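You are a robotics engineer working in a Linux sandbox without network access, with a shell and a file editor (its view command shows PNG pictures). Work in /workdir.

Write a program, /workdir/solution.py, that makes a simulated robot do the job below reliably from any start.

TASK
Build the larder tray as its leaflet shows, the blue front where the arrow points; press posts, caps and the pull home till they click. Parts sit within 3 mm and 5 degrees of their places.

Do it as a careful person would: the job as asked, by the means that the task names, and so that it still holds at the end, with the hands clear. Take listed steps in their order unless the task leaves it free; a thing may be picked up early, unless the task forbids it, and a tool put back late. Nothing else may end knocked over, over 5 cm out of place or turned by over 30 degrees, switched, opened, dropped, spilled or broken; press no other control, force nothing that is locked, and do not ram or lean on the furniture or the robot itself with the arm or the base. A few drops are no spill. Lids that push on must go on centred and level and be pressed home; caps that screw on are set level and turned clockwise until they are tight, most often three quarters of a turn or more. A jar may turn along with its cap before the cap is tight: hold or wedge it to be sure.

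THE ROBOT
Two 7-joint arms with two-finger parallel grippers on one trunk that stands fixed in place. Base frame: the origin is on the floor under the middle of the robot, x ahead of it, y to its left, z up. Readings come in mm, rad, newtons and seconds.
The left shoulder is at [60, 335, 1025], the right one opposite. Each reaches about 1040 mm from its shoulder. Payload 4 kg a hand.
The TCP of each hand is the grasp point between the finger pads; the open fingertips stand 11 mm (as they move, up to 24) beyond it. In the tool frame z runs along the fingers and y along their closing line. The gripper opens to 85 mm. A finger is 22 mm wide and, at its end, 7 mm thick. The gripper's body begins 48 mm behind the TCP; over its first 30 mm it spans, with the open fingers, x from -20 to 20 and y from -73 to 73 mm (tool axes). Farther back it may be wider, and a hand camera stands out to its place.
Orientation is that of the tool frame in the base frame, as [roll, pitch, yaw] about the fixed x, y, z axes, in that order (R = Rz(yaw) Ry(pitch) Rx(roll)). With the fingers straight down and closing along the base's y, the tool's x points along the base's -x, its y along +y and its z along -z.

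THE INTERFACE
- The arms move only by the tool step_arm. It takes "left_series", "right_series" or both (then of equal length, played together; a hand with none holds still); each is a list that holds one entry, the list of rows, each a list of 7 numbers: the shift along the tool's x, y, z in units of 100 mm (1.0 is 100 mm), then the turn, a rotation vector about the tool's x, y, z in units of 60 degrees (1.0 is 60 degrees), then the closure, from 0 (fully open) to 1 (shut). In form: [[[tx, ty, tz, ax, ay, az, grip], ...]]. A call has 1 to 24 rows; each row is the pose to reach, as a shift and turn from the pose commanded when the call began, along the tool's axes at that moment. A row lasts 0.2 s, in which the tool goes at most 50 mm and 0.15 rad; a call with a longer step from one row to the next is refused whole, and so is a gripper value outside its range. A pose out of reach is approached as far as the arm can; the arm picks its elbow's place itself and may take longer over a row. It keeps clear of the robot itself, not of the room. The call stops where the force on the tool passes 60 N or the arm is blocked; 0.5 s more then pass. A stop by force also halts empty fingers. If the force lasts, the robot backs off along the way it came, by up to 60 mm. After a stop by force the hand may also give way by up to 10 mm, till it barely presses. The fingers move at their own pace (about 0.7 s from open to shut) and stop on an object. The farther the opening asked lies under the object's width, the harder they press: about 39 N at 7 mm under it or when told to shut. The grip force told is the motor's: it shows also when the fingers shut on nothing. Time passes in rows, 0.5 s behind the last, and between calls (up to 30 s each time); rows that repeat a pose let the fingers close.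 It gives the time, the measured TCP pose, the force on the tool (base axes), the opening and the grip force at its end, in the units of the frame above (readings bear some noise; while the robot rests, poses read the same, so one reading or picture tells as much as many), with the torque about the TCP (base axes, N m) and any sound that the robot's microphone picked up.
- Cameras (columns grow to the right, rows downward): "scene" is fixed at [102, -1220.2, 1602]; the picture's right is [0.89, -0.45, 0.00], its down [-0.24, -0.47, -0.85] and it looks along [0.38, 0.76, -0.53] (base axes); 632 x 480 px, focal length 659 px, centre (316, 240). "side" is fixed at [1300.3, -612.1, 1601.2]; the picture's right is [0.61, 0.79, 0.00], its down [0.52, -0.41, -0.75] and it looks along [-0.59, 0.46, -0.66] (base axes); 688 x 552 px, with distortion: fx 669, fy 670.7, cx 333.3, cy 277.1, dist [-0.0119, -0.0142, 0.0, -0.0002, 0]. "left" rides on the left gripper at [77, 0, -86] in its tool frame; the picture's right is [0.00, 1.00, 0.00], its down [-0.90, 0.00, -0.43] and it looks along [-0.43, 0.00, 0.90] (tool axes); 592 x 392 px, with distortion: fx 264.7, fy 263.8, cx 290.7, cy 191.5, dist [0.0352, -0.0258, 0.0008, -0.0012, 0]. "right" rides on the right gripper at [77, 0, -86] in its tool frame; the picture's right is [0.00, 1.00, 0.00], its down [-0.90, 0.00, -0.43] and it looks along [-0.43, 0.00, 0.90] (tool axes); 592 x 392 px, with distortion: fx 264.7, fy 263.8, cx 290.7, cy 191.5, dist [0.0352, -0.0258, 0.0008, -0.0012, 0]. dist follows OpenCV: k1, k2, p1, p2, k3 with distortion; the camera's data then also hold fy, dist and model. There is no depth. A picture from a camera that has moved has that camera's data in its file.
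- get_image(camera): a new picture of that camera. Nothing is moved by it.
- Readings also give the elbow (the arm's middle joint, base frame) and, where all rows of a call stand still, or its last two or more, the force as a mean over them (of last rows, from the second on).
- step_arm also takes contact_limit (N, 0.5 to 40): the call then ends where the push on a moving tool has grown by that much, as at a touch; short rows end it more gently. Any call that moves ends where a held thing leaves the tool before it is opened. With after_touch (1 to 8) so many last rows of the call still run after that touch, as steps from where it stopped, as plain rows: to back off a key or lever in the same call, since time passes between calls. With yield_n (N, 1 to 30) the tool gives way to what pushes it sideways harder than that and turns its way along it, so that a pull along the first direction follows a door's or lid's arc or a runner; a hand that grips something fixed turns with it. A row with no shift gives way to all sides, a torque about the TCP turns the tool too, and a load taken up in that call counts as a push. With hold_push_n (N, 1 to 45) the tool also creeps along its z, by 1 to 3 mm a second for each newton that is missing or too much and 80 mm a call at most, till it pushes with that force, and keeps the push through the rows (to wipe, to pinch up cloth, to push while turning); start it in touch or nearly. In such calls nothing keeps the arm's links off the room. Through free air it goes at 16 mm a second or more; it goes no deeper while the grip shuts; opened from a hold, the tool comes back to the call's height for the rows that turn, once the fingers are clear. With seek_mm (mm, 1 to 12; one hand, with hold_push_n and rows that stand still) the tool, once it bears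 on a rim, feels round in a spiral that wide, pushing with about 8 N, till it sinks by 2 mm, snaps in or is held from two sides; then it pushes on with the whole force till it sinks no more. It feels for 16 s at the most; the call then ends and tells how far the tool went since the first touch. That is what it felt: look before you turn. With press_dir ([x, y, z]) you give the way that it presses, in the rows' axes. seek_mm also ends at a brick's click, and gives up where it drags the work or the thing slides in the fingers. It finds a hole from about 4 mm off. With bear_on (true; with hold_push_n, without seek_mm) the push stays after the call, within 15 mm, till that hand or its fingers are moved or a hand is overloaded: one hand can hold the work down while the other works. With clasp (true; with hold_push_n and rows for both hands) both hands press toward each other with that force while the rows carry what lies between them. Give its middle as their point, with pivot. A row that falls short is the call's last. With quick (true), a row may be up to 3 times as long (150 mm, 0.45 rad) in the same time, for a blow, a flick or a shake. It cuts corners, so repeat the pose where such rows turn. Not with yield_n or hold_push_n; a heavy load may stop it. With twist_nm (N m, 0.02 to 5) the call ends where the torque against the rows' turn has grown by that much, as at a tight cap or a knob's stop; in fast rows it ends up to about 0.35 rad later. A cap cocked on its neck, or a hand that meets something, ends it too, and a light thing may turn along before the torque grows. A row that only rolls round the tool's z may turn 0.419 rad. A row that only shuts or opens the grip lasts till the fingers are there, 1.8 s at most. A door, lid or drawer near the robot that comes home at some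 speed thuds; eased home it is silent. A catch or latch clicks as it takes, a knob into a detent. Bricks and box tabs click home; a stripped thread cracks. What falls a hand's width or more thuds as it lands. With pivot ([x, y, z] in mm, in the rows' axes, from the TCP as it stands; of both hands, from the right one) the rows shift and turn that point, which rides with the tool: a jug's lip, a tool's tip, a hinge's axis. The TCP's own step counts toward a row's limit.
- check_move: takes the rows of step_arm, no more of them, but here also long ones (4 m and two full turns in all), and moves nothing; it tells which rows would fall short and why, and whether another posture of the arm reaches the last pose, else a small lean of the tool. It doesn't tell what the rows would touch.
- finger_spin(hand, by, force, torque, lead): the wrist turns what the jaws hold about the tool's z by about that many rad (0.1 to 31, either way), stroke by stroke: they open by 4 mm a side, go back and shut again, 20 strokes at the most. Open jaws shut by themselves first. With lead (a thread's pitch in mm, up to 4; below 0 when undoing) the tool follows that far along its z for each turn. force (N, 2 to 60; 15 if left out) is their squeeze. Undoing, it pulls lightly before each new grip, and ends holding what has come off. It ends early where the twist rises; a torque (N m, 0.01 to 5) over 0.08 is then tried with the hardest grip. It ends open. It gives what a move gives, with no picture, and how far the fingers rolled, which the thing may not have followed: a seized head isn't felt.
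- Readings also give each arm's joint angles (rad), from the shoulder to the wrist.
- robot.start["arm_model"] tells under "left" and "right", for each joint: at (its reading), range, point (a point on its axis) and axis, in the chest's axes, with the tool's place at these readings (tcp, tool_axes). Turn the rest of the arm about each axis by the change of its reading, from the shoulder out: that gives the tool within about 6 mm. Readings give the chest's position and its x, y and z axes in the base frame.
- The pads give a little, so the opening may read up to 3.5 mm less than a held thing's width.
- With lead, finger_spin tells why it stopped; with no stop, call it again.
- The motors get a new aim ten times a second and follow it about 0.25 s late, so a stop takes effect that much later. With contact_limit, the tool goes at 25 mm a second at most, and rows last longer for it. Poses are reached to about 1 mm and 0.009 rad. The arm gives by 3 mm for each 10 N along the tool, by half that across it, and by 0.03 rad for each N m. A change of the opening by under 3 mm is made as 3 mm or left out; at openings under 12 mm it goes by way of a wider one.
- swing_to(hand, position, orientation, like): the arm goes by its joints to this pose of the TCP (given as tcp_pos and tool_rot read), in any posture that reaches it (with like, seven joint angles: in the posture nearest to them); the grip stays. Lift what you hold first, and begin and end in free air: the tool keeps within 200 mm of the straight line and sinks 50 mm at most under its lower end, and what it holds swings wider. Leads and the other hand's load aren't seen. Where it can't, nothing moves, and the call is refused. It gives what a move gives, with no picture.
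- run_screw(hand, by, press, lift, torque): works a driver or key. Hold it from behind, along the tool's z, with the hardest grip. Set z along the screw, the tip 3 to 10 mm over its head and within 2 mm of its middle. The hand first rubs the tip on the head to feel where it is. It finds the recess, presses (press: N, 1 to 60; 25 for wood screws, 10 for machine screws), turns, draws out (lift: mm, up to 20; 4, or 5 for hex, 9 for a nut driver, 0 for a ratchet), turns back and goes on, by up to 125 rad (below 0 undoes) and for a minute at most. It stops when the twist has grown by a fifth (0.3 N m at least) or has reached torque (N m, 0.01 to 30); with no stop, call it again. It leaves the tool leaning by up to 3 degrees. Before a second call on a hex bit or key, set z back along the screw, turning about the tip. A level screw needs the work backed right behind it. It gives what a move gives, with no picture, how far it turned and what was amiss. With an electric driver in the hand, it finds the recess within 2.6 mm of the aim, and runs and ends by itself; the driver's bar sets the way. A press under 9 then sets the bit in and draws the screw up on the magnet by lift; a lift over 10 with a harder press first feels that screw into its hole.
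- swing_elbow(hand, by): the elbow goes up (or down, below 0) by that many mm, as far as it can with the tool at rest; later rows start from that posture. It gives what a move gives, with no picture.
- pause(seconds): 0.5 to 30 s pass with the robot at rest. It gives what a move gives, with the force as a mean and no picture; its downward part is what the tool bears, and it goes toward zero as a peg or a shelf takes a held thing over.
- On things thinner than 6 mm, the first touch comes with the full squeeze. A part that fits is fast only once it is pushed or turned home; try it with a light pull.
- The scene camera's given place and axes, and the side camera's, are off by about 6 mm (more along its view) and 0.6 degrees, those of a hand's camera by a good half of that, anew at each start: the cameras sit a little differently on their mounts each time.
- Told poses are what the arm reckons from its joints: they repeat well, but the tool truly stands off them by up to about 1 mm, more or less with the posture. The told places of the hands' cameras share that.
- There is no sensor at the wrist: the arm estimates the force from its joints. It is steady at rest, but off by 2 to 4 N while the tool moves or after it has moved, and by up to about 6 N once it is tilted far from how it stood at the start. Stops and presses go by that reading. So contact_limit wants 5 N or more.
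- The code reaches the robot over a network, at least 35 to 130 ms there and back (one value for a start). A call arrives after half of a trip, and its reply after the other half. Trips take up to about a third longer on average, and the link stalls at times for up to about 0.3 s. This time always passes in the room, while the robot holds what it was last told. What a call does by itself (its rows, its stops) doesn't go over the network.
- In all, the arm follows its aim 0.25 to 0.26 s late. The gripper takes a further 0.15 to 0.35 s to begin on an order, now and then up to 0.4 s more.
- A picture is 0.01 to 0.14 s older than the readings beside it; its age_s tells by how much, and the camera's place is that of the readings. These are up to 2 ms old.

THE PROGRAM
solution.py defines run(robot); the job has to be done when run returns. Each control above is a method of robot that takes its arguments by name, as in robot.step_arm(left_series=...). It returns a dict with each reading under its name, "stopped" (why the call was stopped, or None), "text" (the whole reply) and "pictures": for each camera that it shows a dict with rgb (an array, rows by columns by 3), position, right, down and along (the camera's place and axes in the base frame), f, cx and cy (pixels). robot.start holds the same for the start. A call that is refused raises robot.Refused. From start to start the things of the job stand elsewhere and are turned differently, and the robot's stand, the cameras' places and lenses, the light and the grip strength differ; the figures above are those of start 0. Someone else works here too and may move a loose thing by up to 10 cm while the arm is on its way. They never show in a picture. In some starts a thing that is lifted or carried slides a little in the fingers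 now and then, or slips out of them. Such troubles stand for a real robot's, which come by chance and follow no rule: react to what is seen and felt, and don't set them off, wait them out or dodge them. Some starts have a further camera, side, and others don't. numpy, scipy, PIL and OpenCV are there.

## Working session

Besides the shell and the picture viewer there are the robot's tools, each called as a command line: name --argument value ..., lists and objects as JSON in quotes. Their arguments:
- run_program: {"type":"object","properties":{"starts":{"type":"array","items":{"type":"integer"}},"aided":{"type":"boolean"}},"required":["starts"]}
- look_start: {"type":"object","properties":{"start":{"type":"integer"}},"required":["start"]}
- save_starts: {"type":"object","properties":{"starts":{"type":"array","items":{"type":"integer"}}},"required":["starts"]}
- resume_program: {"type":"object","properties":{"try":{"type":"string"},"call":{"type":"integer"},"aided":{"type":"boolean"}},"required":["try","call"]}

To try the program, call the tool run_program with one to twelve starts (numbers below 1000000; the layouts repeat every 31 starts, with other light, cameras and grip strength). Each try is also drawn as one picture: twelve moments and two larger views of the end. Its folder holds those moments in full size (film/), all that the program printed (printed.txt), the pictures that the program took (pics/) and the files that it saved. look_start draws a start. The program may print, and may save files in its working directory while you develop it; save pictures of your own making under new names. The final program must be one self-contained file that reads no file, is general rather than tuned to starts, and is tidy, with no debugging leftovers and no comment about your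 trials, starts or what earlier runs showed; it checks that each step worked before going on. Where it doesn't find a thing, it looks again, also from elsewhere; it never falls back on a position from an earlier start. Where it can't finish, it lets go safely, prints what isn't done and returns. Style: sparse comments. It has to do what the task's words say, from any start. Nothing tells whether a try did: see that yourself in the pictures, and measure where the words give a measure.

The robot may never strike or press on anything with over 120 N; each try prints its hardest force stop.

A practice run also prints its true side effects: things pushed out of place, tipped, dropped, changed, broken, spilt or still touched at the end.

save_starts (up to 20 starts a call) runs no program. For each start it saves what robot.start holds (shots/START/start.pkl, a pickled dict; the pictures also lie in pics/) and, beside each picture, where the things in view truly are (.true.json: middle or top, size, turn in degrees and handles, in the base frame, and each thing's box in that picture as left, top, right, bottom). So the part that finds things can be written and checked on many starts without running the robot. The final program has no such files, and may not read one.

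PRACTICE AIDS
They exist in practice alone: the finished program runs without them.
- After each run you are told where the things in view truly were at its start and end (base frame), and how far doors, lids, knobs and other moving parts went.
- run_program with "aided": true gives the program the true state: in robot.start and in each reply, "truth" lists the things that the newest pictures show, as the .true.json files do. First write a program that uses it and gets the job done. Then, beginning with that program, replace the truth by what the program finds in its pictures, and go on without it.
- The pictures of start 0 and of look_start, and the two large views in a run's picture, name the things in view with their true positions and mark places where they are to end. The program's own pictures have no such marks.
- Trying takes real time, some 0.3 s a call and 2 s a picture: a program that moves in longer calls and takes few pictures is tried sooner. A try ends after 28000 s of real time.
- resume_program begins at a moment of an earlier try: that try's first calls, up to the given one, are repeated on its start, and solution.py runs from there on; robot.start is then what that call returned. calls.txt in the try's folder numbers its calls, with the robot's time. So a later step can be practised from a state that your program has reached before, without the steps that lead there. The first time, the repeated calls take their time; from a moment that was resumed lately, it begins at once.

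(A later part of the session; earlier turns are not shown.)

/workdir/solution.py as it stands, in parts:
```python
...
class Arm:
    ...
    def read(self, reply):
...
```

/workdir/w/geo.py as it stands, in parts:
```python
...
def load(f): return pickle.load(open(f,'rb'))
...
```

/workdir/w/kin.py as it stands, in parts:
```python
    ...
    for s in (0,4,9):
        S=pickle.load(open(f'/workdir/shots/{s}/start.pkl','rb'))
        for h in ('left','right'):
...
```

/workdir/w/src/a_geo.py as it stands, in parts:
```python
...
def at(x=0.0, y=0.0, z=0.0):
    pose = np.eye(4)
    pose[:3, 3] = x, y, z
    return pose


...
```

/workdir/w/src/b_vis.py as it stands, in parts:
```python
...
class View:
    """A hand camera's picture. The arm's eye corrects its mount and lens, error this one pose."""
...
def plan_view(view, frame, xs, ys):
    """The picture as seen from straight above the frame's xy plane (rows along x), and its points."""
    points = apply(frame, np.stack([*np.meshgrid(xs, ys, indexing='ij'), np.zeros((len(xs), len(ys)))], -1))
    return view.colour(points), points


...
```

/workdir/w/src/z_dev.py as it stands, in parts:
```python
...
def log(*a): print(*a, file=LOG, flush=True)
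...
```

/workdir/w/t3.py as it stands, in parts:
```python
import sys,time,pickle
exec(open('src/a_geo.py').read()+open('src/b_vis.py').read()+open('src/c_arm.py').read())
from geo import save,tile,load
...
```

```bash
cd /workdir/w; cat src/c_arm.py; cat src/z_dev.py; cat ex8.py; cat mk.sh
```

```text
# ---------------------------------------------------------------- the arms

UPPER_ARM, FOREARM, HAND, REACH = 420.8, 314.4, 309.5, 728
SHOULDER_STIFFNESS = 6e5    # N mm / rad
PARK_JOINTS = [0, 0.12, 0, 1.92, 0, 0.66, 0]


def tip(opening):
    """How far the fingertips stand beyond the TCP."""
    return math.sqrt(57.5 ** 2 - (opening / 2 - 5.7) ** 2) - 33


@functools.lru_cache(None)
def hand_solids(opening):
    """The hand's boxes in the tool frame; the last one holds the camera."""
    h, t = opening / 2, tip(opening)
    swing = math.acos((h - 5.7) / 57.5) - 56.8 * DEG
    solids = []
    for s in SIGNS:
        knuckle, joint = (0, s * (30.6 + 31.7 * math.cos(swing)), 31.7 * math.sin(swing) - 83.5), (0, s * (h + 25.5), t - 49)
        solids += [boxes((-11, 11, s * h, s * (h + 8), t - 38, t)),
                   beam((0, s * (h + 7), t - 4), joint, 9, 6), beam(joint, knuckle, 14, 7),
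                   beam((0, s * (h + 7.5), t - 38), (0, s * 13, -78), 20, 7), beam(knuckle, (0, s * 30, -84), 8, 9)]
    return np.concatenate(solids + [boxes(
        (-20, 20, -43, 43, -100, -48), (-39, 39, -27, 27, -200, -85), (-27, 27, -39, 39, -200, -85),
        (-46, 46, -46, 46, -350, -200), (30, 76, -47, 47, -168, -138), (35, 103, -14, 14, -118, -79))])


def aimed(target, distance, orientation):
    """Tool pose that shows the target a little above the picture's middle, clear of the fingers."""
    return at(*(target - apply(orientation @ CAMERA, [0, -0.1 * distance, distance]))) @ orientation


class Arm:
    def __init__(self, robot, name):
        self.robot, self.name = robot, name
        self.side = 1 if name == 'left' else -1
        joints = robot.start['arm_model'][name]['point']
        self.shoulder = np.add(robot.start['chest position'], [joints[0][0], joints[0][1], joints[1][2]])
        self.park = at(self.shoulder[0] + 440, self.shoulder[1] + 90 * self.side, self.shoulder[2] + 20) @ lean(25)
        self.eye = np.zeros(9)
        self.closure = 0.0
        self.load = self.hold = None
        self.snapped = False
        self.read(robot.start)
        self.aim = self.pose

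    def read(self, reply):
        self.pose = at(*reply[f'{self.name}_tcp_pos'])
        self.pose[:3, :3] = Rotation.from_euler('xyz', reply[f'{self.name}_tool_rot']).as_matrix()
        self.force = np.array(reply[f'{self.name}_ft_force'])
        self.opening = float(np.clip(reply[f'{self.name}_opening'], 0, 85))
        self.joints = np.array(reply[f'{self.name}_joint angles'])
        self.elbow = np.array(reply[f'{self.name}_elbow'])
        if self.load:
            self.load.pose = self.pose @ self.hold

    def hand(self, tool=None, opening=None):
        return (self.pose if tool is None else tool) @ hand_solids(round(self.opening if opening is None else opening))

    def body(self, tool):
        held = [tool @ self.hold @ self.load.kind.solids] if self.load else []
        return np.concatenate([self.hand(tool), *held])

    def links(self, tool=None):
        """Boxes of the upper arm and forearm, as they stand or as they would for a tool pose."""
        elbow = self.elbow if tool is None else self.elbow_for(tool)
        wrist = apply(self.pose if tool is None else tool, [0, 0, -HAND])
        return np.concatenate([beam(self.shoulder, elbow, 55, 55), beam(elbow, wrist, 50, 50)])

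    def stretch(self, tool):
        return tool[:3, 3] - HAND * tool[:3, 2] - self.shoulder

    def elbow_for(self, tool):
        line = self.stretch(tool)
        length = min(norm(line), REACH)
        line /= norm(line)
        up = np.array([0, 0, 1]) - line[Z] * line
        out = (UPPER_ARM ** 2 - FOREARM ** 2 + length ** 2) / (2 * length)
        return self.shoulder + out * line + math.sqrt(max(0, UPPER_ARM ** 2 - out ** 2)) * up / norm(up)

    def reaches(self, tool):
        return 290 < norm(self.stretch(tool)) <= REACH

    def strain(self, tool):
        """How far the wrist must bend upward, bend in all, and twist, in degrees."""
        line = self.stretch(tool)
        fore = (self.shoulder + line - self.elbow_for(tool)) / FOREARM
        hinge = np.array([-line[Y], line[X], 0]) / math.hypot(line[X], line[Y])
        local = np.array([np.cross(fore, hinge), -hinge, fore]) @ tool[:3, :3]
        return (math.asin(np.clip(local[0, 2], -1, 1)) / DEG, math.acos(np.clip(local[2, 2], -1, 1)) / DEG,
                abs(math.atan2(local[1, 0] - local[0, 1], local[0, 0] + local[1, 1])) / DEG)

    def easy(self, tool):
        if not self.reaches(tool):
            return False
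        upward, bend, twist = self.strain(tool)
        return upward < 50 and bend < 108 and twist < 125

    def effort(self, tool):
        upward, _, twist = self.strain(tool)
        return 0.15 * max(0, upward + 10) + 0.15 * max(0, twist - 45)

    def drawn_in(self, tool):
        """The pose, shifted level towards the shoulder as far as needed to be in reach."""
        line = self.stretch(tool)
        excess = max(0, 1 - math.sqrt(max(0, REACH ** 2 - line[Z] ** 2)) / math.hypot(line[X], line[Y]))
        return at(*-excess * line[:2]) @ tool

    def sunk(self, tool, force):
        """The pose to aim at for a downward push at this one: the arm gives way about its shoulder."""
        x, y = tool[:2, 3] - self.shoulder[:2]
        frame = at(*self.shoulder) @ turn(Z, math.atan2(y, x) / DEG)
        return about(frame, turn(Y, force * math.hypot(x, y) / SHOULDER_STIFFNESS / DEG)) @ tool

    def series(self, poses):
        rows = [[*map(float, between(self.aim, pose) / spread(100, 100, 100, 60, 60, 60)), self.closure] for pose in poses]
        return {f'{self.name}_series': [rows]}

    def can_follow(self, poses):
        text = self.robot.check_move(**self.series(poses[::-math.ceil(len(poses) / 24)][::-1]))['text']
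        shortfalls = re.findall(r'short by ([\d.]+) mm and ([\d.]+) rad', text)
        return 'at its end' not in text and all(float(mm) < 3 and float(rad) < 0.02 for mm, rad in shortfalls)

    def tangled(self):
        return (abs(self.joints[[2, 4, 6]]) > [1.3, 1.1, 2.2]).any()

    def move(self, *poses, speed=40, rest=1, touching=False, **options):
        """Goes through the poses in straight lines. Returns True if a contact limit ended the move."""
        rows = [row for a, b in zip((self.aim, *poses), poses) for row in steps(a, b, speed, 8.2)]
        rows += rows[-1:] * rest
        for first in range(0, len(rows), 24):
            chunk = rows[first:first + 24]
            reply = self.robot.step_arm(**self.series(chunk), **options)
            self.read(reply)
            self.snapped |= any(word in reply['text'].partition('heard:')[2] for word in ('snap', 'click'))
            short = 'out of reach' in reply['text'] and apart(self.pose, chunk[-1])[0] > 1.5
            self.aim = self.pose if reply['stopped'] or short else chunk[-1]
            if self.load and self.opening < self.load.kind.thick - 4.5:
                name, self.load = self.load.name, None
                raise Setback(f'{name} slipped out of the fingers')
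            if reply['stopped'] and 'contact_limit' in options:
                return True
            if reply['stopped'] or short:
                raise Setback(f'the {self.name} arm was stopped ({reply["stopped"] or "out of reach"})')
        if rest and not touching:
            # The robot's own aim is not told: follow it through the readings, averaging out joint friction.
            distance, angle = apart(self.aim, self.pose)
            self.aim = self.aim @ rigid(between(self.aim, self.pose) * (1 if distance > 1.5 or angle > 0.5 else 0.4))
        return False

    def jaws(self, opening):
        self.closure = float(np.clip(1 - opening / 85, 0, 1))
        self.move(self.aim, rest=0)
        if abs(self.opening - opening) > 3:
            self.move(self.aim, rest=2, touching=True)

    def swing_home(self):
        orientation = Rotation.from_matrix(self.park[:3, :3]).as_euler('xyz')
        self.read(self.robot.swing_to(hand=self.name, position=self.park[:3, 3].tolist(),
                                      orientation=orientation.tolist(), like=PARK_JOINTS))
        self.aim = self.pose


# ======================= dev harness =======================
import pickle, os, time, json, traceback
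np.set_printoptions(precision=2, suppress=True, linewidth=200)
CFG = json.load(open('/workdir/w/cfg.json'))
LOG = open('log.txt', 'w')
def log(*a): print(*a, file=LOG, flush=True)
def say(*a): log(*a); print(*a, flush=True)
class Spy:
    def __init__(s, robot):
        s.r, s.start, s.Refused, s.n, s.truth, s.t = robot, robot.start, robot.Refused, 0, robot.start.get('truth'), robot.start['t']
        s.log = open('moves.txt', 'w')
    def __getattr__(s, name):
        f = getattr(s.r, name)
        def call(**kw):
            r = f(**kw); s.n += 1; s.truth = r.get('truth', s.truth); s.t = r.get('t', s.t)
            ex = ' | '.join(l for l in r['text'].split('\n') if not l.startswith(('left_', 'right_', 'chest', 't:')) and 'joints allow' not in l and l.strip()) if name != 'get_image' else ''
            for h in ('left', 'right'):
                if h + '_series' in kw or kw.get('hand') == h:
                    print(s.n, s.t, name, h[0], len(kw.get(h + '_series', [[]])[0]), 'p', r[h + '_tcp_pos'], 'f', r[h + '_ft_force'], 'w', r[h + '_opening'], r[h + '_finger_force'], 'q', np.array(r[h + '_joint angles']), 'e', np.round(r[h + '_elbow']).astype(int), ex[:300], file=s.log, flush=True)
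            if ex and 'stops so far' not in ex[:14]: (log if ex == 'heard: snap' else say)(f'   [{s.n}] {ex[:200]}')
            return r
        return call
def true_of(part):
    if not SPY.truth or part.pose is None: return ''
    c = part.centre; t = min(SPY.truth, key=lambda t: norm(c - t['centre']))
    return f"true{np.array(t['centre']) - c} yaw {t['yaw']} tilt {t.get('tilt')}" if norm(c - t['centre']) < 25 else ''
NPIC = [0]
_adjust = adjust
LAST = {}
def adjust(*a, **k):
    r = _adjust(*a, **k); LAST.update(r); return r
def dump(job, views, things, tag):
    ims = []
    for v in views:
        im = cv2.resize(v.image.astype(np.uint8), None, fx=2, fy=2, interpolation=cv2.INTER_CUBIC)
        for th in things:
            if th.pose is None: continue
            P, _ = v.visible(th, job.solids(th))
            if len(P):
                for u in v.project(apply(th.pose, P)): cv2.circle(im, (int(round(u[0] * 2 + .5)), int(round(u[1] * 2 + .5))), 1, (255, 0, 0) if th is things[0] else (0, 255, 0), -1)
        ims.append(im)
    cv2.imwrite(f'v{SPY.n:04d}_{tag}.jpg'.replace(' ', ''), np.hstack(ims)[..., ::-1], [cv2.IMWRITE_JPEG_QUALITY, 85])
def snapshot(job):
    return {'things': [(t.pose, t.seat, t.done) for t in [job.base, job.fixtures, *job.parts]],
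            'arms': [(a.eye, a.aim, a.closure, job.parts.index(a.load) if a.load else None, a.hold) for a in job.arms]}
def restore(job, S):
    for t, v in zip([job.base, job.fixtures, *job.parts], S['things']): t.pose, t.done = v[0], v[2]
    if CFG.get('relay'):
        for part, (_, _, home, _) in zip(job.parts, LEAFLET):
            if not part.done and home is not None: part.pose = job.base.pose @ home
    for a, v in zip(job.arms, S['arms']):
        a.eye, a.aim, a.closure, k, a.hold = v; a.load = None if k is None else job.parts[k]
_look = Job.look
def look(self, arm):
    v = _look(self, arm)
    pickle.dump({'pic': v.lens, 'arm': arm.name, 'hands': v.hands, 'tool': arm.pose, 'state': snapshot(self), 'truth': SPY.truth}, open(f'p{SPY.n:04d}.pkl', 'wb'))
    return v
Job.look = look
_fit = Job.fit
def fit(self, views, part, *a, **k):
    before = part.pose; ok = _fit(self, views, part, *a, **k)
    seat = min(self.seats(part), key=lambda s: apart(s, part.pose)[1]); U = spread(1, 1, 1, 1, 1, 1)
    e = between(seat, part.pose) / U
    m = between(before, part.pose) / U
    (say if norm(m[:3]) > 4.5 or norm(m[3:]) > 3 or LAST.get(part, 0) < 0.6 else log)(f'  fit[{SPY.n}] t={SPY.t:.0f} {part.name} q={LAST.get(part, 0):.2f}/{LAST.get(self.base, 0):.2f} moved{between(before, part.pose) / U}', f'seat{e}' if norm(e[:2]) < 30 else '', true_of(part))
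    dump(self, views, [part, *self.tray()[0]], part.name)
    return ok
Job.fit = fit
_plan = Job.plan
def plan(self, part, *a):
    t = time.time(); r = _plan(self, part, *a); arm, grip, tool = r[:3]
    log(f'  plan {part.name}: {arm.name} pitch {math.acos(-grip[2, 2]) / DEG:.0f} head {heading(tool):.0f} tcp {grip[:3, 3]} roll {apart(part.pose @ grip, tool)[1]:.0f} strain {np.array(arm.strain(tool))} {r[3:]} ({time.time() - t:.1f}s)')
    return r
Job.plan = plan
def keep(job, tag):
    pickle.dump(snapshot(job), open(f's{SPY.n:04d}.pkl', 'wb')); log(f'== {tag} call {SPY.n} t={SPY.t} real={time.time() - T0:.0f}')
def run(robot):
    global SPY, T0
    T0 = time.time(); SPY = Spy(robot); job = Job(SPY)
    if robot.start['t'] > 0:
        restore(job, pickle.load(open(CFG['state'], 'rb'))); SPY.n = int(CFG['state'][-8:-4])
        P = pickle.load(open('/workdir/shots/0/start.pkl', 'rb'))['pictures']
        for a in job.arms: job.last_view[a] = View(a, P[a.name], None)
    else:
        job.calibrate(); log(job.base.pose[:3, 3], heading(job.base.pose), [a.eye[:3] for a in job.arms])
    for part in job.parts:
        if part.done or part.name in CFG.get('skip', []): continue
        keep(job, part.name)
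        if part.name == CFG.get('stop'): return
        try: job.mount(part)
        except Setback as e:
            say('SETBACK', e, 'call', SPY.n); keep(job, 'fail'); return
    keep(job, 'end')
    if CFG.get('survey'):
        for a in job.arms: job.park(a)
        for a, x, y, pitch, d in ((1, -130, -330, 15, 330), (1, -130, -100, 15, 330), (1, 60, -330, 25, 330), (0, -130, 100, 15, 330), (0, 140, 0, 25, 330)):
            arm = job.arms[a]; job.travel(arm, arm.drawn_in(aimed(apply(job.base.pose, [x, y, -16]), d, lean(pitch)))); job.look(arm)
    say('done', SPY.n, round(time.time() - T0))
def close_ups(self, point, count=3):
    world, options = self.solids(), []
    for arm, bearing, pitch in itertools.product(self.arms, range(-90, 91, 30), (10, 25, 40, 55)):
        tool = aimed(point, 155, lean(pitch, bearing))
        eye = (tool @ CAMERA)[:3, 3]
        if arm.easy(tool) and gap(arm.hand(tool, 85), world) > 15 and not hidden(eye, point + CUBE * [14, 14, 1], world, 0).any():
            options.append((arm, tool, (eye - point) / norm(eye - point)))
    views, rays = [], []
    while options and len(views) < count:
        def cost(o):
            arm, tool, ray = o
            return (arm.effort(tool) + 0.03 * apart(arm.aim, tool)[0] + 0.1 * apart(arm.aim, tool)[1] - 30 * ray[Z]
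                    + sum(max(0, 40 - math.acos(min(1, ray @ other)) / DEG) for other in rays))
        arm, tool, ray = options.pop(min(range(len(options)), key=lambda k: cost(options[k])))
        if self.try_travel(arm, tool):
            views.append(self.look(arm)); rays.append(ray)
    return views
def run(robot):
    global SPY, T0
    T0 = time.time(); SPY = Spy(robot); job = Job(SPY); job.calibrate()
    spots = []
    for a, x, y, pitch, d in ((1, -150, -330, 15, 330), (1, -150, -60, 15, 330), (1, 20, -470, 25, 300), (0, 160, 0, 25, 330)):
        arm = job.arms[a]; job.travel(arm, arm.drawn_in(aimed(apply(job.base.pose, [x, y, -16]), d, lean(pitch)))); v = job.look(arm)
        new = [s for s in grey_spots(v, job.base.pose, job.solids()) if all(norm(s - o) > 22 for o in spots)]
        say(SPY.n, [apply(inv(job.base.pose), s)[:2].round().tolist() for s in new]); spots += new
        if len(spots) >= 4: break
    job.park(job.arms[0]); out = []
    for s in spots:
        vs = close_ups(job, s); out.append((s, [(v.arm.name, v.lens, v.hands) for v in vs]))
    pickle.dump({'caps': out, 'state': snapshot(job), 'truth': robot.start.get('truth')}, open('caps.pkl', 'wb'))
    say([len(o[1]) for o in out], SPY.n)
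#!/bin/bash
# usage: mk.sh 'json cfg'
cd /workdir/w; echo "${1:-{\}}" > cfg.json; cat src/[a-y]_*.py src/z_dev.py > ../solution.py; python3 -m py_compile ../solution.py
```

```bash
cd /workdir/w; cat src/d_job.py
```

```text
# ---------------------------------------------------------------- grips

HOVER = 14    # over the first gate, where a held part is measured
POOR_MATCH, GOOD_MATCH = 0.45, 0.72    # shares of a part's edges that are found where they should be


@functools.lru_cache(None)
def grip_pose(kind, pitch, depth):
    """Tool pose in the part's frame with the pads centred on it, and the middle of their contact."""
    length = tip(kind.thick)
    tool = at(0, 0, kind.top - depth + 11 * math.sin(pitch * DEG)) @ lean(pitch) @ at(z=-length)
    pad = apply(tool, [(x, 0, length - z) for x in np.linspace(-11, 11, 12) for z in np.linspace(0, 37, 25)])
    patch = pad[(pad[:, Z] < kind.top) & (pad[:, Z] > kind.low[Z])].mean(0)
    return at(-patch[X]) @ tool, at(z=patch[Z])


def grips(kind):
    """Yields (cost, tool pose in the part's frame, middle of the contact)."""
    sides = (0, 180) if len(kind.turns) < 4 else kind.turns
    for pitch, depth, offset, side in itertools.product(range(10, 65, 5), kind.depths, kind.offsets, sides):
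        tool, patch = grip_pose(kind, pitch, depth)
        move = about(patch, turn(Z, side) @ at(offset))
        yield 0.3 * abs(pitch - 20) + 0.3 * abs(offset) + kind.depths[0] - depth, move @ tool, move @ patch


def over_seat(arm, kind, seat, hold, height):
    """Tool pose that holds the part at a height over its seat, or None if that is out of reach.

    At the arm's full stretch a long part leans towards the robot, as far as its play allows.
    """
    engaged = np.clip(kind.gates[-1] - height, 0, kind.top)
    for roll in np.arange(0, math.atan2(kind.play, max(engaged, 12)) / DEG + 0.01, 0.25):
        for sign in SIGNS:
            tool = seat @ at(z=height) @ about(at(z=engaged / 2), turn(X, sign * roll)) @ inv(hold)
            if arm.reaches(tool):
                return tool
    return None


def release_height(arm, kind, seat, hold, world):
    """How far down the hand can go with the part; a pane slides the rest of the way in its grooves."""
    for height in range(0, 66 if kind is PANE else 1, 3):
        tool = over_seat(arm, kind, seat, hold, height)
        if tool is not None and gap(arm.hand(tool, kind.thick + 9), world) > (5 if kind is PANE else 1.5):
            return height
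    return None


# ---------------------------------------------------------------- the job

class Job:
    def __init__(self, robot):
        self.robot = robot
        self.arms = [Arm(robot, 'left'), Arm(robot, 'right')]
        self.base = Thing('base', BASE)
        self.fixtures = Thing('fixtures', FIXTURES)
        self.parts = [Thing(name, kind, seat=seat) for name, kind, _, seat in LEAFLET]
        self.last_view = {}

    def other(self, arm):
        return self.arms[arm is self.arms[0]]

    def solids(self, *without):
        things = [self.base, self.fixtures, *self.parts]
        return np.concatenate([boxes((0, 1, 0, 1, 0, 1))] + [t.solids for t in things if t.pose is not None and t not in without])

    # -------- moving

    def route(self, arm, goal):
        """Poses that lead to the goal clear of everything: straight, or up, across and down."""
        other = self.other(arm)
        world, rival = self.solids(arm.load), np.concatenate([other.hand(), other.links()])

        def room(tool):
            body = arm.body(tool)
            return min(gap(body, world), gap(np.concatenate([body, arm.links(tool)]), rival) - 12)

        def leg(a, b, needed):
            poses = [arm.drawn_in(pose) for pose in steps(a, b, 13, 2.7)]
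            return poses[2::3] + poses[-1:] if all(room(pose) > needed for pose in poses[::-1]) else None

        start = arm.aim
        tight = min(12, room(start) - 1), np.clip(gap(arm.body(goal), world) - 1, 1, 12)
        if room(arm.drawn_in(goal)) <= tight[1]:
            return None
        low = min(start[2, 3], goal[2, 3])
        for height in low + np.arange(0, 360, 20):
            a, b = (at(z=max(0, height - pose[2, 3])) @ pose for pose in (start, goal))
            across = room(arm.drawn_in(a)) > 12 and leg(a, b, 12)
            legs = across and [leg(start, a, tight[0]), across, leg(b, goal, tight[1])]
            if legs and all(legs):
                return legs[0][:len(legs[0]) * (height > start[2, 3])] + across + legs[2][:len(legs[2]) * (height > goal[2, 3])]
        return None

    def try_travel(self, arm, goal):
        if max(apart(arm.aim, goal)) < 1:
            return True
        poses = self.route(arm, goal)
        if not poses or not arm.can_follow(poses):
            return False
        arm.move(*poses, speed=48)
        return True

    def travel(self, arm, goal):
        if self.try_travel(arm, goal):
            return
        for each in (self.other(arm), arm):
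            if each is arm or not each.load:
                self.park(each)
                if self.try_travel(arm, goal):
                    return
        raise Setback(f'no free way for the {arm.name} arm')

    def park(self, arm):
        """Takes the arm out of the way and gives it its plain posture."""
        arrived = self.try_travel(arm, arm.park)
        if not arrived:
            rise = at(z=max(0, arm.park[2, 3] - arm.aim[2, 3]))
            if not any(self.try_travel(arm, arm.drawn_in(at(-back, arm.side * out) @ rise @ arm.aim))
                       for back, out in ((100, 150), (100, 0), (0, 0), (0, -100))):
                raise Setback(f'the {arm.name} arm cannot withdraw')
        if not arrived or abs(arm.joints[[2, 4, 6]]).max() > 0.9:
            arm.swing_home()

    # -------- looking

    def hands(self, arm):
        return np.concatenate([arm.hand()[:-1], self.other(arm).hand(), self.other(arm).links()])

    def look(self, arm):
        for _ in range(3):
            picture = self.robot.get_image(camera=arm.name)['pictures'][arm.name]
            if norm(picture['position'] - (arm.pose @ CAMERA)[:3, 3]) < 1.8:
                break
            arm.read(self.robot.pause(seconds=0.5))
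        self.last_view[arm] = View(arm, picture, self.hands(arm))
        return self.last_view[arm]

    def find_base(self):
        for arm in self.arms:
            arm.jaws(85)
            arm.swing_home()
        for arm, x, inward in [(arm, x, inward) for x, inward in ((90, 300), (20, 100)) for arm in self.arms]:
            self.travel(arm, at(x, -arm.side * inward, 30) @ arm.park)
            views = [self.look(arm)]
            self.base.pose = guess_base(views[0])
            search(views, self.base, self.solids(self.base), self.base.pose, spread(5, 5, 12, 0, 0, 2))
            group = [self.base], self.base.pose, spread(9, 9, 20, 0, 0, 3)
            if adjust(views, [group], self.solids, (5, 3, 2))[self.base] > 0.6:
                return views
            self.base.pose = None
            self.park(arm)
        raise Setback('the base plate was not found')

    def calibrate(self):
        """Finds the base plate and, from several views of it, how each camera sits on its hand."""
        views = self.find_base()
        self.lay_out()
        middle = self.base.pose[:3, 3]
        for arm in self.arms:
            spun = [at(*middle + [-75, 40 * arm.side, 165]) @ lean(8) @ turn(Z, spin) for spin in (-60, 60)]
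            for tool in [aimed(middle, 280, lean(25)), *spun, aimed(middle, 270, lean(55))]:
                self.travel(arm, tool)
                views.append(self.look(arm))
            self.park(arm)
        group = [self.base], self.base.pose, spread(9, 9, 9, 0, 0, 1)
        if adjust(views, [group], self.solids, (12, 9, 7, 5, 3, 2, 1.5), calibrate=True)[self.base] < 0.7:
            raise Setback('the cameras could not be calibrated')
        self.lay_out()

    def lay_out(self):
        self.fixtures.pose = self.base.pose
        for part, (_, _, home, _) in zip(self.parts, LEAFLET):
            part.pose = None if home is None else self.base.pose @ home

    def tray(self):
        """The base and the posts that are fast in it, as a group to fit."""
        posts = [part for part in self.parts if part.done and part.kind is POST]
        return [self.base, *posts], self.base.pose, spread(0.8, 0.8, 0, 0, 0, 0.2)

    def fit(self, views, part, frame, sigma, more=()):
        """Fits a part near its expected pose, together with the tray; tells whether it was there."""
        adjust(views, [self.tray()], self.solids, (4, 2))
        expected = part.pose
        best = POOR_MATCH, expected
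        for widen in (1, 3, 7):
            part.pose = expected
            search(views, part, self.solids(part), frame, sigma * widen, 3 + 3 * widen)
            share = adjust(views, [self.tray(), ([part], frame, sigma * widen), *more], self.solids, (2.5, 2, 1.5))[part]
            if share > best[0] + 0.03:
                best = share, part.pose
            if best[0] > GOOD_MATCH:
                break
        part.pose = best[1]
        return best[0] > POOR_MATCH

    def measure(self, arm):
        """Finds how the held part sits in the fingers."""
        part = arm.load
        views = [self.look(each) for each in self.arms]
        if not self.fit(views, part, arm.pose @ at(z=12), spread(2.5, 0.6, 2.5, 0.5, 2, 0.4)):
            raise Setback(f'{part.name} was not seen in the fingers')
        arm.hold = inv(arm.pose) @ part.pose

    def watch(self, arm, part, tools):
        """Sends the other hand to where its camera best shows the part that arm holds at these poses."""
        helper, world = self.other(arm), self.solids(part)
        ghosts = [Thing(part.name, part.kind, tool @ arm.hold) for tool in tools]
        busy = [np.concatenate([arm.hand(tool), arm.links(tool)]) for tool in tools]
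        own = [self.last_view[arm].imagined(tool, arm.hand(tool)[:-1]) for tool in tools]
        taken = np.concatenate([*busy, *(ghost.solids for ghost in ghosts), arm.hand(at(z=60) @ tools[0]), arm.links()])
        target, options = np.mean([ghost.centre for ghost in ghosts], 0), []
        for bearing, pitch, distance in itertools.product(range(-30, 106, 15), (48, 60, 72), (210, 260, 330)):
            tool = aimed(target, distance, lean(pitch, -helper.side * bearing))
            hand = helper.hand(tool, 85)
            if helper.easy(tool) and gap(hand, world) > 15 and gap(np.concatenate([hand, helper.links(tool)]), taken) > 30:
                views = [self.last_view[helper].imagined(tool, np.concatenate([hand[:-1], b])) for b in busy]
                options.append((sum(doubt(pair, ghost, world) for *pair, ghost in zip(own, views, ghosts)), tool))
        if helper.opening < 80:
            helper.jaws(85)
        if not any(self.try_travel(helper, tool) for _, tool in sorted(options, key=lambda option: option[0])[:20]):
            raise Setback(f'{part.name} cannot be watched')

    # -------- handling

    def seats(self, part):
        return [self.base.pose @ part.seat @ turn(Z, angle) for angle in part.kind.turns]

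    def plan(self, part):
        """Chooses the arm, its grip, the opening and the part's turn in its seat."""
        kind, world, options = part.kind, self.solids(part), []
        for (cost, grip, patch), arm in itertools.product(grips(kind), self.arms):
            for roll in kind.rolls:
                tool = part.pose @ about(patch, turn(X, roll)) @ grip
                if not (arm.reaches(tool) and arm.reaches(at(z=60) @ tool)):
                    continue
                for turned, seat in enumerate(self.seats(part)):
                    swing = abs(heading(inv(part.pose) @ seat))
                    if swing < 140 and norm(arm.stretch(seat @ grip)) < REACH + 30:
                        options.append((cost + 1.5 * abs(roll) + 0.05 * swing, arm, grip, tool, roll, turned))
        best = None
        for cost, arm, grip, tool, roll, turned in sorted(options, key=lambda option: option[0]):
            if best and cost >= best[0]:
                break
            seat, opening = self.seats(part)[turned], kind.thick + 9 + 0.3 * abs(roll)
            hover = over_seat(arm, kind, seat, inv(grip), kind.gates[0] + HOVER + 10)
            if hover is None or not arm.easy(hover) or not arm.easy(tool):
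                continue
            room = min(gap(arm.hand(tool, opening), world), gap(arm.hand(tool, kind.thick), world))
            height = release_height(arm, kind, seat, inv(grip), world) if room > 1.5 else None
            if height is None:
                continue
            last = over_seat(arm, kind, seat, inv(grip), height)
            room = min(room, gap(arm.hand(last, kind.thick + 9), world))
            cost += (0.5 * height + 3 * apart(seat @ grip, last)[1] + 2 * max(0, 6 - room)
                     + arm.effort(tool) + arm.effort(last))
            if not best or cost < best[0]:
                best = cost, arm, grip, tool, opening, turned
        if not best:
            raise Setback(f'{part.name} cannot be gripped')
        return best[1:]

    def pick(self, part):
        """Looks at the part from just above, grips it and lifts it. Returns the arm and the turn of its seat."""
        for _ in range(3):
            arm, grip, tool, opening, turned = self.plan(part)
            self.park(self.other(arm))
            if arm.tangled():
                self.park(arm)
            self.travel(arm, at(z=60) @ tool)
            arm.jaws(opening)
            relative, before = inv(part.pose) @ tool, part.pose
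            if not self.fit([self.look(arm)], part, part.pose, spread(2.5, 1.5, 0.3, 0, 0, 0.7)):
                raise Setback(f'{part.name} was not found')
            if max(apart(before, part.pose)) < 5:
                break
        tool = part.pose @ relative
        arm.move(at(z=35) @ tool, tool, speed=20)
        arm.jaws(0)
        if not -3.5 < arm.opening - part.kind.thick < 1:
            raise Setback(f'{part.name} was missed')
        arm.load, arm.hold = part, inv(grip)
        if arm.move(at(z=28) @ arm.aim, speed=10, contact_limit=8):
            raise Setback(f'{part.name} is stuck')
        return arm, turned

    def height(self, part, turned):
        """How far the higher end of the part stands over its seat."""
        ends = [(x, 0, 0) for x in (part.kind.low[X], part.kind.high[X])]
        return apply(inv(self.seats(part)[turned]) @ part.pose, ends)[:, Z].max()

    def insert(self, arm, part, turned):
        kind = part.kind

        def tool(height, x=0.0, y=0.0, skew=0.0):
            seat = self.seats(part)[turned] @ at(x, y) @ turn(Z, skew / max(kind.high[X], 40) / DEG)
            pose = over_seat(arm, kind, seat, arm.hold, height)
            return arm.drawn_in(seat @ at(z=height) @ inv(arm.hold)) if pose is None else pose

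        hover = kind.gates[0] + HOVER
        self.travel(arm, tool(hover))
        self.watch(arm, part, [tool(hover), tool(kind.gates[-1] - 4)])
        for _ in range(3):
            self.measure(arm)
            distance, angle = apart(arm.aim, tool(hover))
            arm.move(tool(hover), speed=10)
            if distance < 2.5 and angle < 1:
                break
        for gate in kind.gates:
            for attempt in range(8):
                if attempt:
                    arm.move(at(z=7) @ arm.aim, speed=4, rest=0)
                arm.move(tool(gate + 2), speed=8, rest=2)
                arm.move(tool(gate - 5), speed=1.5, touching=True)
                self.measure(arm)
                if self.height(part, turned) < gate - 1.8:
                    break
                if attempt:
                    sizes = np.linspace(0.5, 1.5 + 0.4 * attempt, 22)
                    arm.move(*[tool(gate - 4.5, s * math.cos(k + attempt), s * math.sin(k + attempt), s * math.sin(0.45 * k))
                               for k, s in enumerate(sizes)], tool(gate - 4.5), touching=True)
                    self.measure(arm)
                    if self.height(part, turned) < gate - 1.8:
                        break
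            else:
                raise Setback(f'{part.name} does not go in')
        end = release_height(arm, kind, self.seats(part)[turned], arm.hold, self.solids(part))
        end = end or (-1 if kind is not PANE or end == 0 else gate - 12)
        arm.move(*[tool(h) for h in np.linspace(gate - 5, end, 2 + int((gate - end) / 5))], touching=True)

    def let_go(self, arm):
        opening, arm.load = arm.load.kind.thick + 9, None
        arm.jaws(opening)
        arm.move(arm.drawn_in(at(z=50) @ arm.aim), speed=15)

    def check(self, part, turned):
        """Looks whether the part sits in its seat."""
        part.pose = self.seats(part)[turned]
        if not self.fit([self.look(arm) for arm in self.arms], part, part.pose, spread(1, 1, 2, 1.5, 1, 0.5)):
            raise Setback(f'{part.name} is not in its place')
        distance, angle = apart(self.seats(part)[turned], part.pose)
        if distance > 2.2 or angle > 4 or self.height(part, turned) > 2:
            raise Setback(f'{part.name} does not sit right')

    def press(self, arm, part):
        """Presses on the part with shut fingertips till it clicks."""
        point, world = apply(part.pose, [0, 0, part.kind.button]), self.solids(part)
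        tools = [at(*point) @ lean(pitch, heading(self.base.pose) + yaw) @ at(11, 0, -tip(0))
                 for pitch in range(15, 55, 5) for yaw in (0, -45 * arm.side, -90 * arm.side)]
        tool = min((t for t in tools if arm.easy(at(z=25) @ t) and arm.reaches(t) and gap(arm.hand(t, 0), world) > 1.5),
                   key=lambda t: apart(arm.aim, t)[1], default=None)
        if tool is None:
            raise Setback(f'{part.name} cannot be pressed')
        self.travel(arm, at(z=25) @ tool)
        arm.jaws(0)
        arm.move(at(z=2) @ tool, speed=8)
        light = arm.sunk(tool, 9)
        arm.move(light, speed=3, touching=True)
        for force in range(17, 53, 5):
            if not arm.snapped:
                arm.move(*[arm.sunk(tool, force)] * 2, light, speed=49, touching=True)
        arm.move(at(z=1) @ tool, at(z=40) @ tool, speed=10)
        if not arm.snapped:
            raise Setback(f'{part.name} did not click')

    def mount(self, part):
        arm, turned = self.pick(part)
        arm.snapped = False
        self.insert(arm, part, turned)
        self.let_go(arm)
        self.check(part, turned)
        if part.kind.button and not arm.snapped:
            self.press(arm, part)
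        if part.kind.button:
            part.pose = self.seats(part)[turned]
        part.done = True
```

```bash
cd /workdir/w; tail -5 ../runs/018*/calls.txt 2>/dev/null; ls ../runs | tail -8; grep -c . ../runs/018*/calls.txt; cat ../runs/018*/calls.txt | head -20; tail -3 ../runs/017*/calls.txt
```

```text
015_start5
015_start9
016_start9
017_start9
018_start20
018_start30
018_start5
018_start9
../runs/018_start20/calls.txt:5
../runs/018_start30/calls.txt:5
../runs/018_start5/calls.txt:5
../runs/018_start9/calls.txt:5
1 1.3 s step_arm
2 7.7 s swing_to
3 8.5 s step_arm
4 16.4 s swing_to
5 16.5 s check_move
1 0.8 s step_arm
2 7.5 s swing_to
3 8.3 s step_arm
4 17.2 s swing_to
5 17.3 s check_move
1 1.3 s step_arm
2 7.7 s swing_to
3 8.5 s step_arm
4 15.1 s swing_to
5 15.2 s check_move
1 1.4 s step_arm
2 8.1 s swing_to
3 9.0 s step_arm
4 17.1 s swing_to
5 17.3 s check_move
100 163.8 s step_arm
101 165.2 s step_arm
102 166.2 s step_arm
```

```bash
cd /workdir/w; python3 - <<'E'
s=open('src/z_dev.py').read()
s=s.replace("""            for h in ('left', 'right'):
                if h + '_series' in kw or kw.get('hand') == h:""","""            if name == 'check_move':
                if 'every row' not in r['text']: log(f'   [{s.n}] check: {r["text"][:300]}')
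                return r
            for h in ('left', 'right'):
                if h + '_series' in kw or kw.get('hand') == h:""")
open('src/z_dev.py','w').write(s)
E
echo '{}' > cfg.json; cat src/[a-y]_*.py src/z_dev.py ex8.py > ../solution.py; python3 -m py_compile ../solution.py && echo ok
```

```text
ok
```

run_program --starts '[5]' --aided true

```text
start 5: the program ran to its end; ended at 96 s after 99 calls; force stops 0; side effects: none; picture: runs/019_start5/film.png
truly, at the start (base frame, mm): side pane middle [695.0, 340.0, 785.0], turned 0.0 degrees; gallery rail middle [695.0, 185.0, 770.0], turned 0.0 degrees; side pane middle [695.0, 290.0, 785.0], turned 0.0 degrees; gallery rail middle [695.0, 137.0, 770.0], turned 0.0 degrees; front panel middle [763.0, -498.0, 803.0], turned -90.0 degrees; back panel middle [763.0, -446.0, 803.0], turned -90.0 degrees; long divider middle [695.0, 238.0, 781.0], turned 0.0 degrees; cross divider middle [763.0, -394.0, 781.0], turned -90.0 degrees; cross divider middle [763.0, -342.0, 781.0], turned -90.0 degrees; corner post middle [625.0, -321.0, 811.0], turned -90.0 degrees; post cap middle [564.0, -159.0, 758.0], turned -92.0 degrees; corner post middle [625.0, -377.0, 811.0], turned -90.0 degrees; post cap middle [502.0, -497.0, 746.0], turned 2.0 degrees; corner post middle [625.0, -433.0, 811.0], turned -90.0 degrees; post cap middle [570.0, -307.0, 758.0], turned -121.0 degrees; corner post middle [625.0, -489.0, 811.0], turned -90.0 degrees
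truly, at the end (base frame, mm): side pane middle [695.0, 340.0, 785.0], turned 0.0 degrees; gallery rail middle [695.0, 185.0, 770.0], turned 0.0 degrees; side pane middle [695.0, 290.0, 785.0], turned 0.0 degrees; gallery rail middle [695.0, 137.0, 770.0], turned 0.0 degrees; front panel middle [763.0, -498.0, 803.0], turned -90.0 degrees; back panel middle [763.0, -446.0, 803.0], turned -90.0 degrees; long divider middle [695.0, 238.0, 781.0], turned 0.0 degrees; cross divider middle [763.0, -394.0, 781.0], turned -90.0 degrees; cross divider middle [763.0, -342.0, 781.0], turned -90.0 degrees; corner post middle [625.0, -321.0, 811.0], turned -90.0 degrees; post cap middle [564.0, -159.0, 758.0], turned -92.0 degrees; corner post middle [625.0, -377.0, 811.0], turned -90.0 degrees; post cap middle [502.0, -497.0, 746.0], turned 2.0 degrees; corner post middle [625.0, -433.0, 811.0], turned -90.0 degrees; post cap middle [570.0, -307.0, 758.0], turned -121.0 degrees; corner post middle [625.0, -489.0, 811.0], turned -90.0 degrees
38 [[-240.0, -231.0], [-231.0, -112.0], [-232.0, -85.0], [-198.0, -152.0], [-149.0, -74.0], [-143.0, -222.0]]
[3, 3, 3, 3, 3, 3] 99
```

```bash
cd /workdir/w; ls ../runs/019_start5 | head -40; cat ../runs/019_start5/log.txt | cut -c1-250; cat > t7.py <<'E'
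import pickle,sys,glob,cv2,numpy as np
d=sys.argv[1]
ps=sorted(glob.glob(d+'/p*.pkl'))
P=[pickle.load(open(p,'rb')) for p in ps]
print([(p[-8:-4],q['arm']) for p,q in zip(ps,P)])
k=int(sys.argv[2]); n=int(sys.argv[3])
ims=[q['pic']['rgb'] for q in P[k:k+n]]
while len(ims)%3: ims.append(ims[0]*0)
cv2.imwrite('a.png',np.vstack([np.hstack(ims[i:i+3]) for i in range(0,len(ims),3)])[...,::-1])
E
python3 t7.py ../runs/019_start5 9 9
```

```text
calls.txt
caps.pkl
film
film.png
log.txt
moves.txt
p0007.pkl
p0010.pkl
p0013.pkl
p0016.pkl
p0019.pkl
p0024.pkl
p0027.pkl
p0030.pkl
p0033.pkl
p0038.pkl
p0041.pkl
p0044.pkl
p0049.pkl
p0052.pkl
p0055.pkl
p0061.pkl
p0064.pkl
p0067.pkl
p0072.pkl
p0075.pkl
p0078.pkl
p0081.pkl
p0084.pkl
p0087.pkl
p0090.pkl
p0093.pkl
p0096.pkl
p0099.pkl
pics
printed.txt
solution.py
38 [[-240.0, -231.0], [-231.0, -112.0], [-232.0, -85.0], [-198.0, -152.0], [-149.0, -74.0], [-143.0, -222.0]]
   [45] check: right hand would fall short: row 4, 5, 6, 7, 8, 9, 10, 11, 12, 13, 14, 15, 16 (row 4: joint 4 at its end (1 is at the shoulder); short by 5.0 mm and 0.105 rad; another posture of the arm reaches the last pose)
   [46] check: right hand would fall short: row 5, 6, 7, 8, 9, 10, 11, 12, 13, 14, 15, 16 (row 5: joint 4 at its end (1 is at the shoulder); short by 9.0 mm and 0.192 rad; another posture of the arm reaches the last pose)
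   [56] check: right hand would fall short: row 3, 4, 5, 6, 7, 8, 9, 10, 11, 12 (row 3: joint 4 at its end (1 is at the shoulder); short by 9.0 mm and 0.14 rad; another posture of the arm reaches the last pose)
   [57] check: right hand would fall short: row 3, 4, 5, 6, 7, 8, 9, 10, 11, 12 (row 3: joint 4 at its end (1 is at the shoulder); short by 7.0 mm and 0.122 rad; another posture of the arm reaches the last pose)
   [58] check: right hand would fall short: row 3, 4, 5, 6, 7, 8, 9, 10, 11, 12, 13, 14, 15, 16 (row 3: joint 4 at its end (1 is at the shoulder); short by 7.0 mm and 0.14 rad; another posture of the arm reaches the last pose)
   [68] check: right hand would fall short: row 4, 5, 6, 7, 8, 9, 10, 11, 12 (row 4: joint 4, 6 at its end (1 is at the shoulder); short by 6.0 mm and 0.105 rad; another posture of the arm reaches the last pose)
   [69] check: right hand would fall short: row 4, 5, 6, 7, 8, 9, 10, 11, 12 (row 4: joint 4, 6 at its end (1 is at the shoulder); short by 3.0 mm and 0.052 rad; another posture of the arm reaches the last pose)
[3, 3, 3, 3, 3, 3] 99
[('0007', 'left'), ('0010', 'left'), ('0013', 'left'), ('0016', 'left'), ('0019', 'left'), ('0024', 'right'), ('0027', 'right'), ('0030', 'right'), ('0033', 'right'), ('0038', 'right'), ('0041', 'right'), ('0044', 'right'), ('0049', 'right'), ('0052', 'right'), ('0055', 'right'), ('0061', 'right'), ('0064', 'right'), ('0067', 'right'), ('0072', 'right'), ('0075', 'right'), ('0078', 'right'), ('0081', 'right'), ('0084', 'right'), ('0087', 'right'), ('0090', 'right'), ('0093', 'right'), ('0096', 'right'), ('0099', 'right')]
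```

View /workdir/w/a.png

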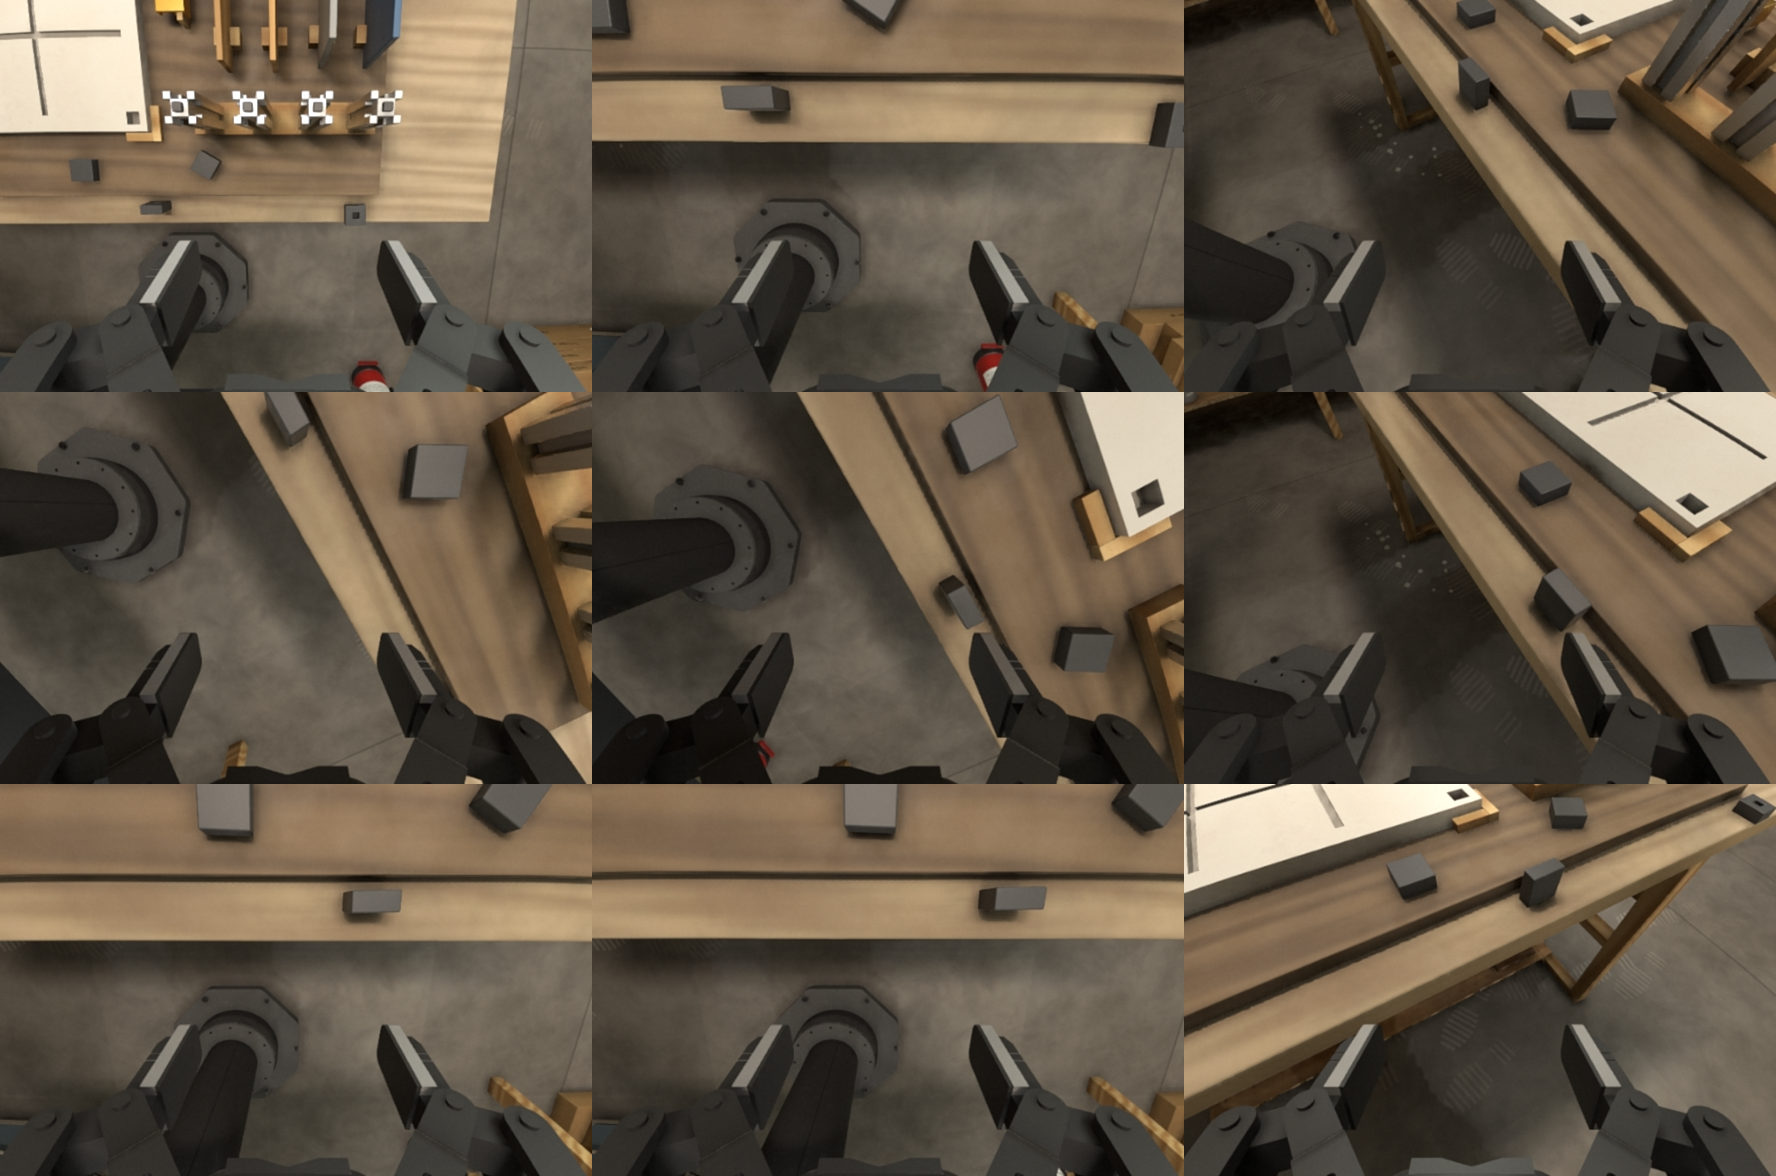

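```bash
cd /workdir/w; ls ../shots | sort -n | tr '\n' ' '; cat > t8.py <<'E'
import pickle,sys,glob,cv2,numpy as np
exec(open('src/a_geo.py').read()); exec(open('src/b_vis.py').read())
class A: eye=np.zeros(9)
ims=[]
for s in range(31):
    S=pickle.load(open(f'/workdir/shots/{s}/start.pkl','rb'))
    v=View(A,S['pictures']['scene'],None)
    im,_=plan_view(v,at(z=740),np.arange(1000,380,-3.),np.arange(650,-750,-3.))
    im=im.astype(np.uint8).copy(); cv2.putText(im,str(s),(3,15),0,0.5,(255,255,0),1)
    ims.append(im)
ims.append(ims[0]*0)
cv2.imwrite('a.png',np.vstack([np.hstack(ims[i:i+4]) for i in range(0,32,4)])[...,::-1])
E
python3 t8.py
```

```text
0 1 2 3 4 5 6 7 8 9 10 11 12 13 14 15 16 17 18 19 20 21 22 23 24 25 26 27 28 29 30 
```

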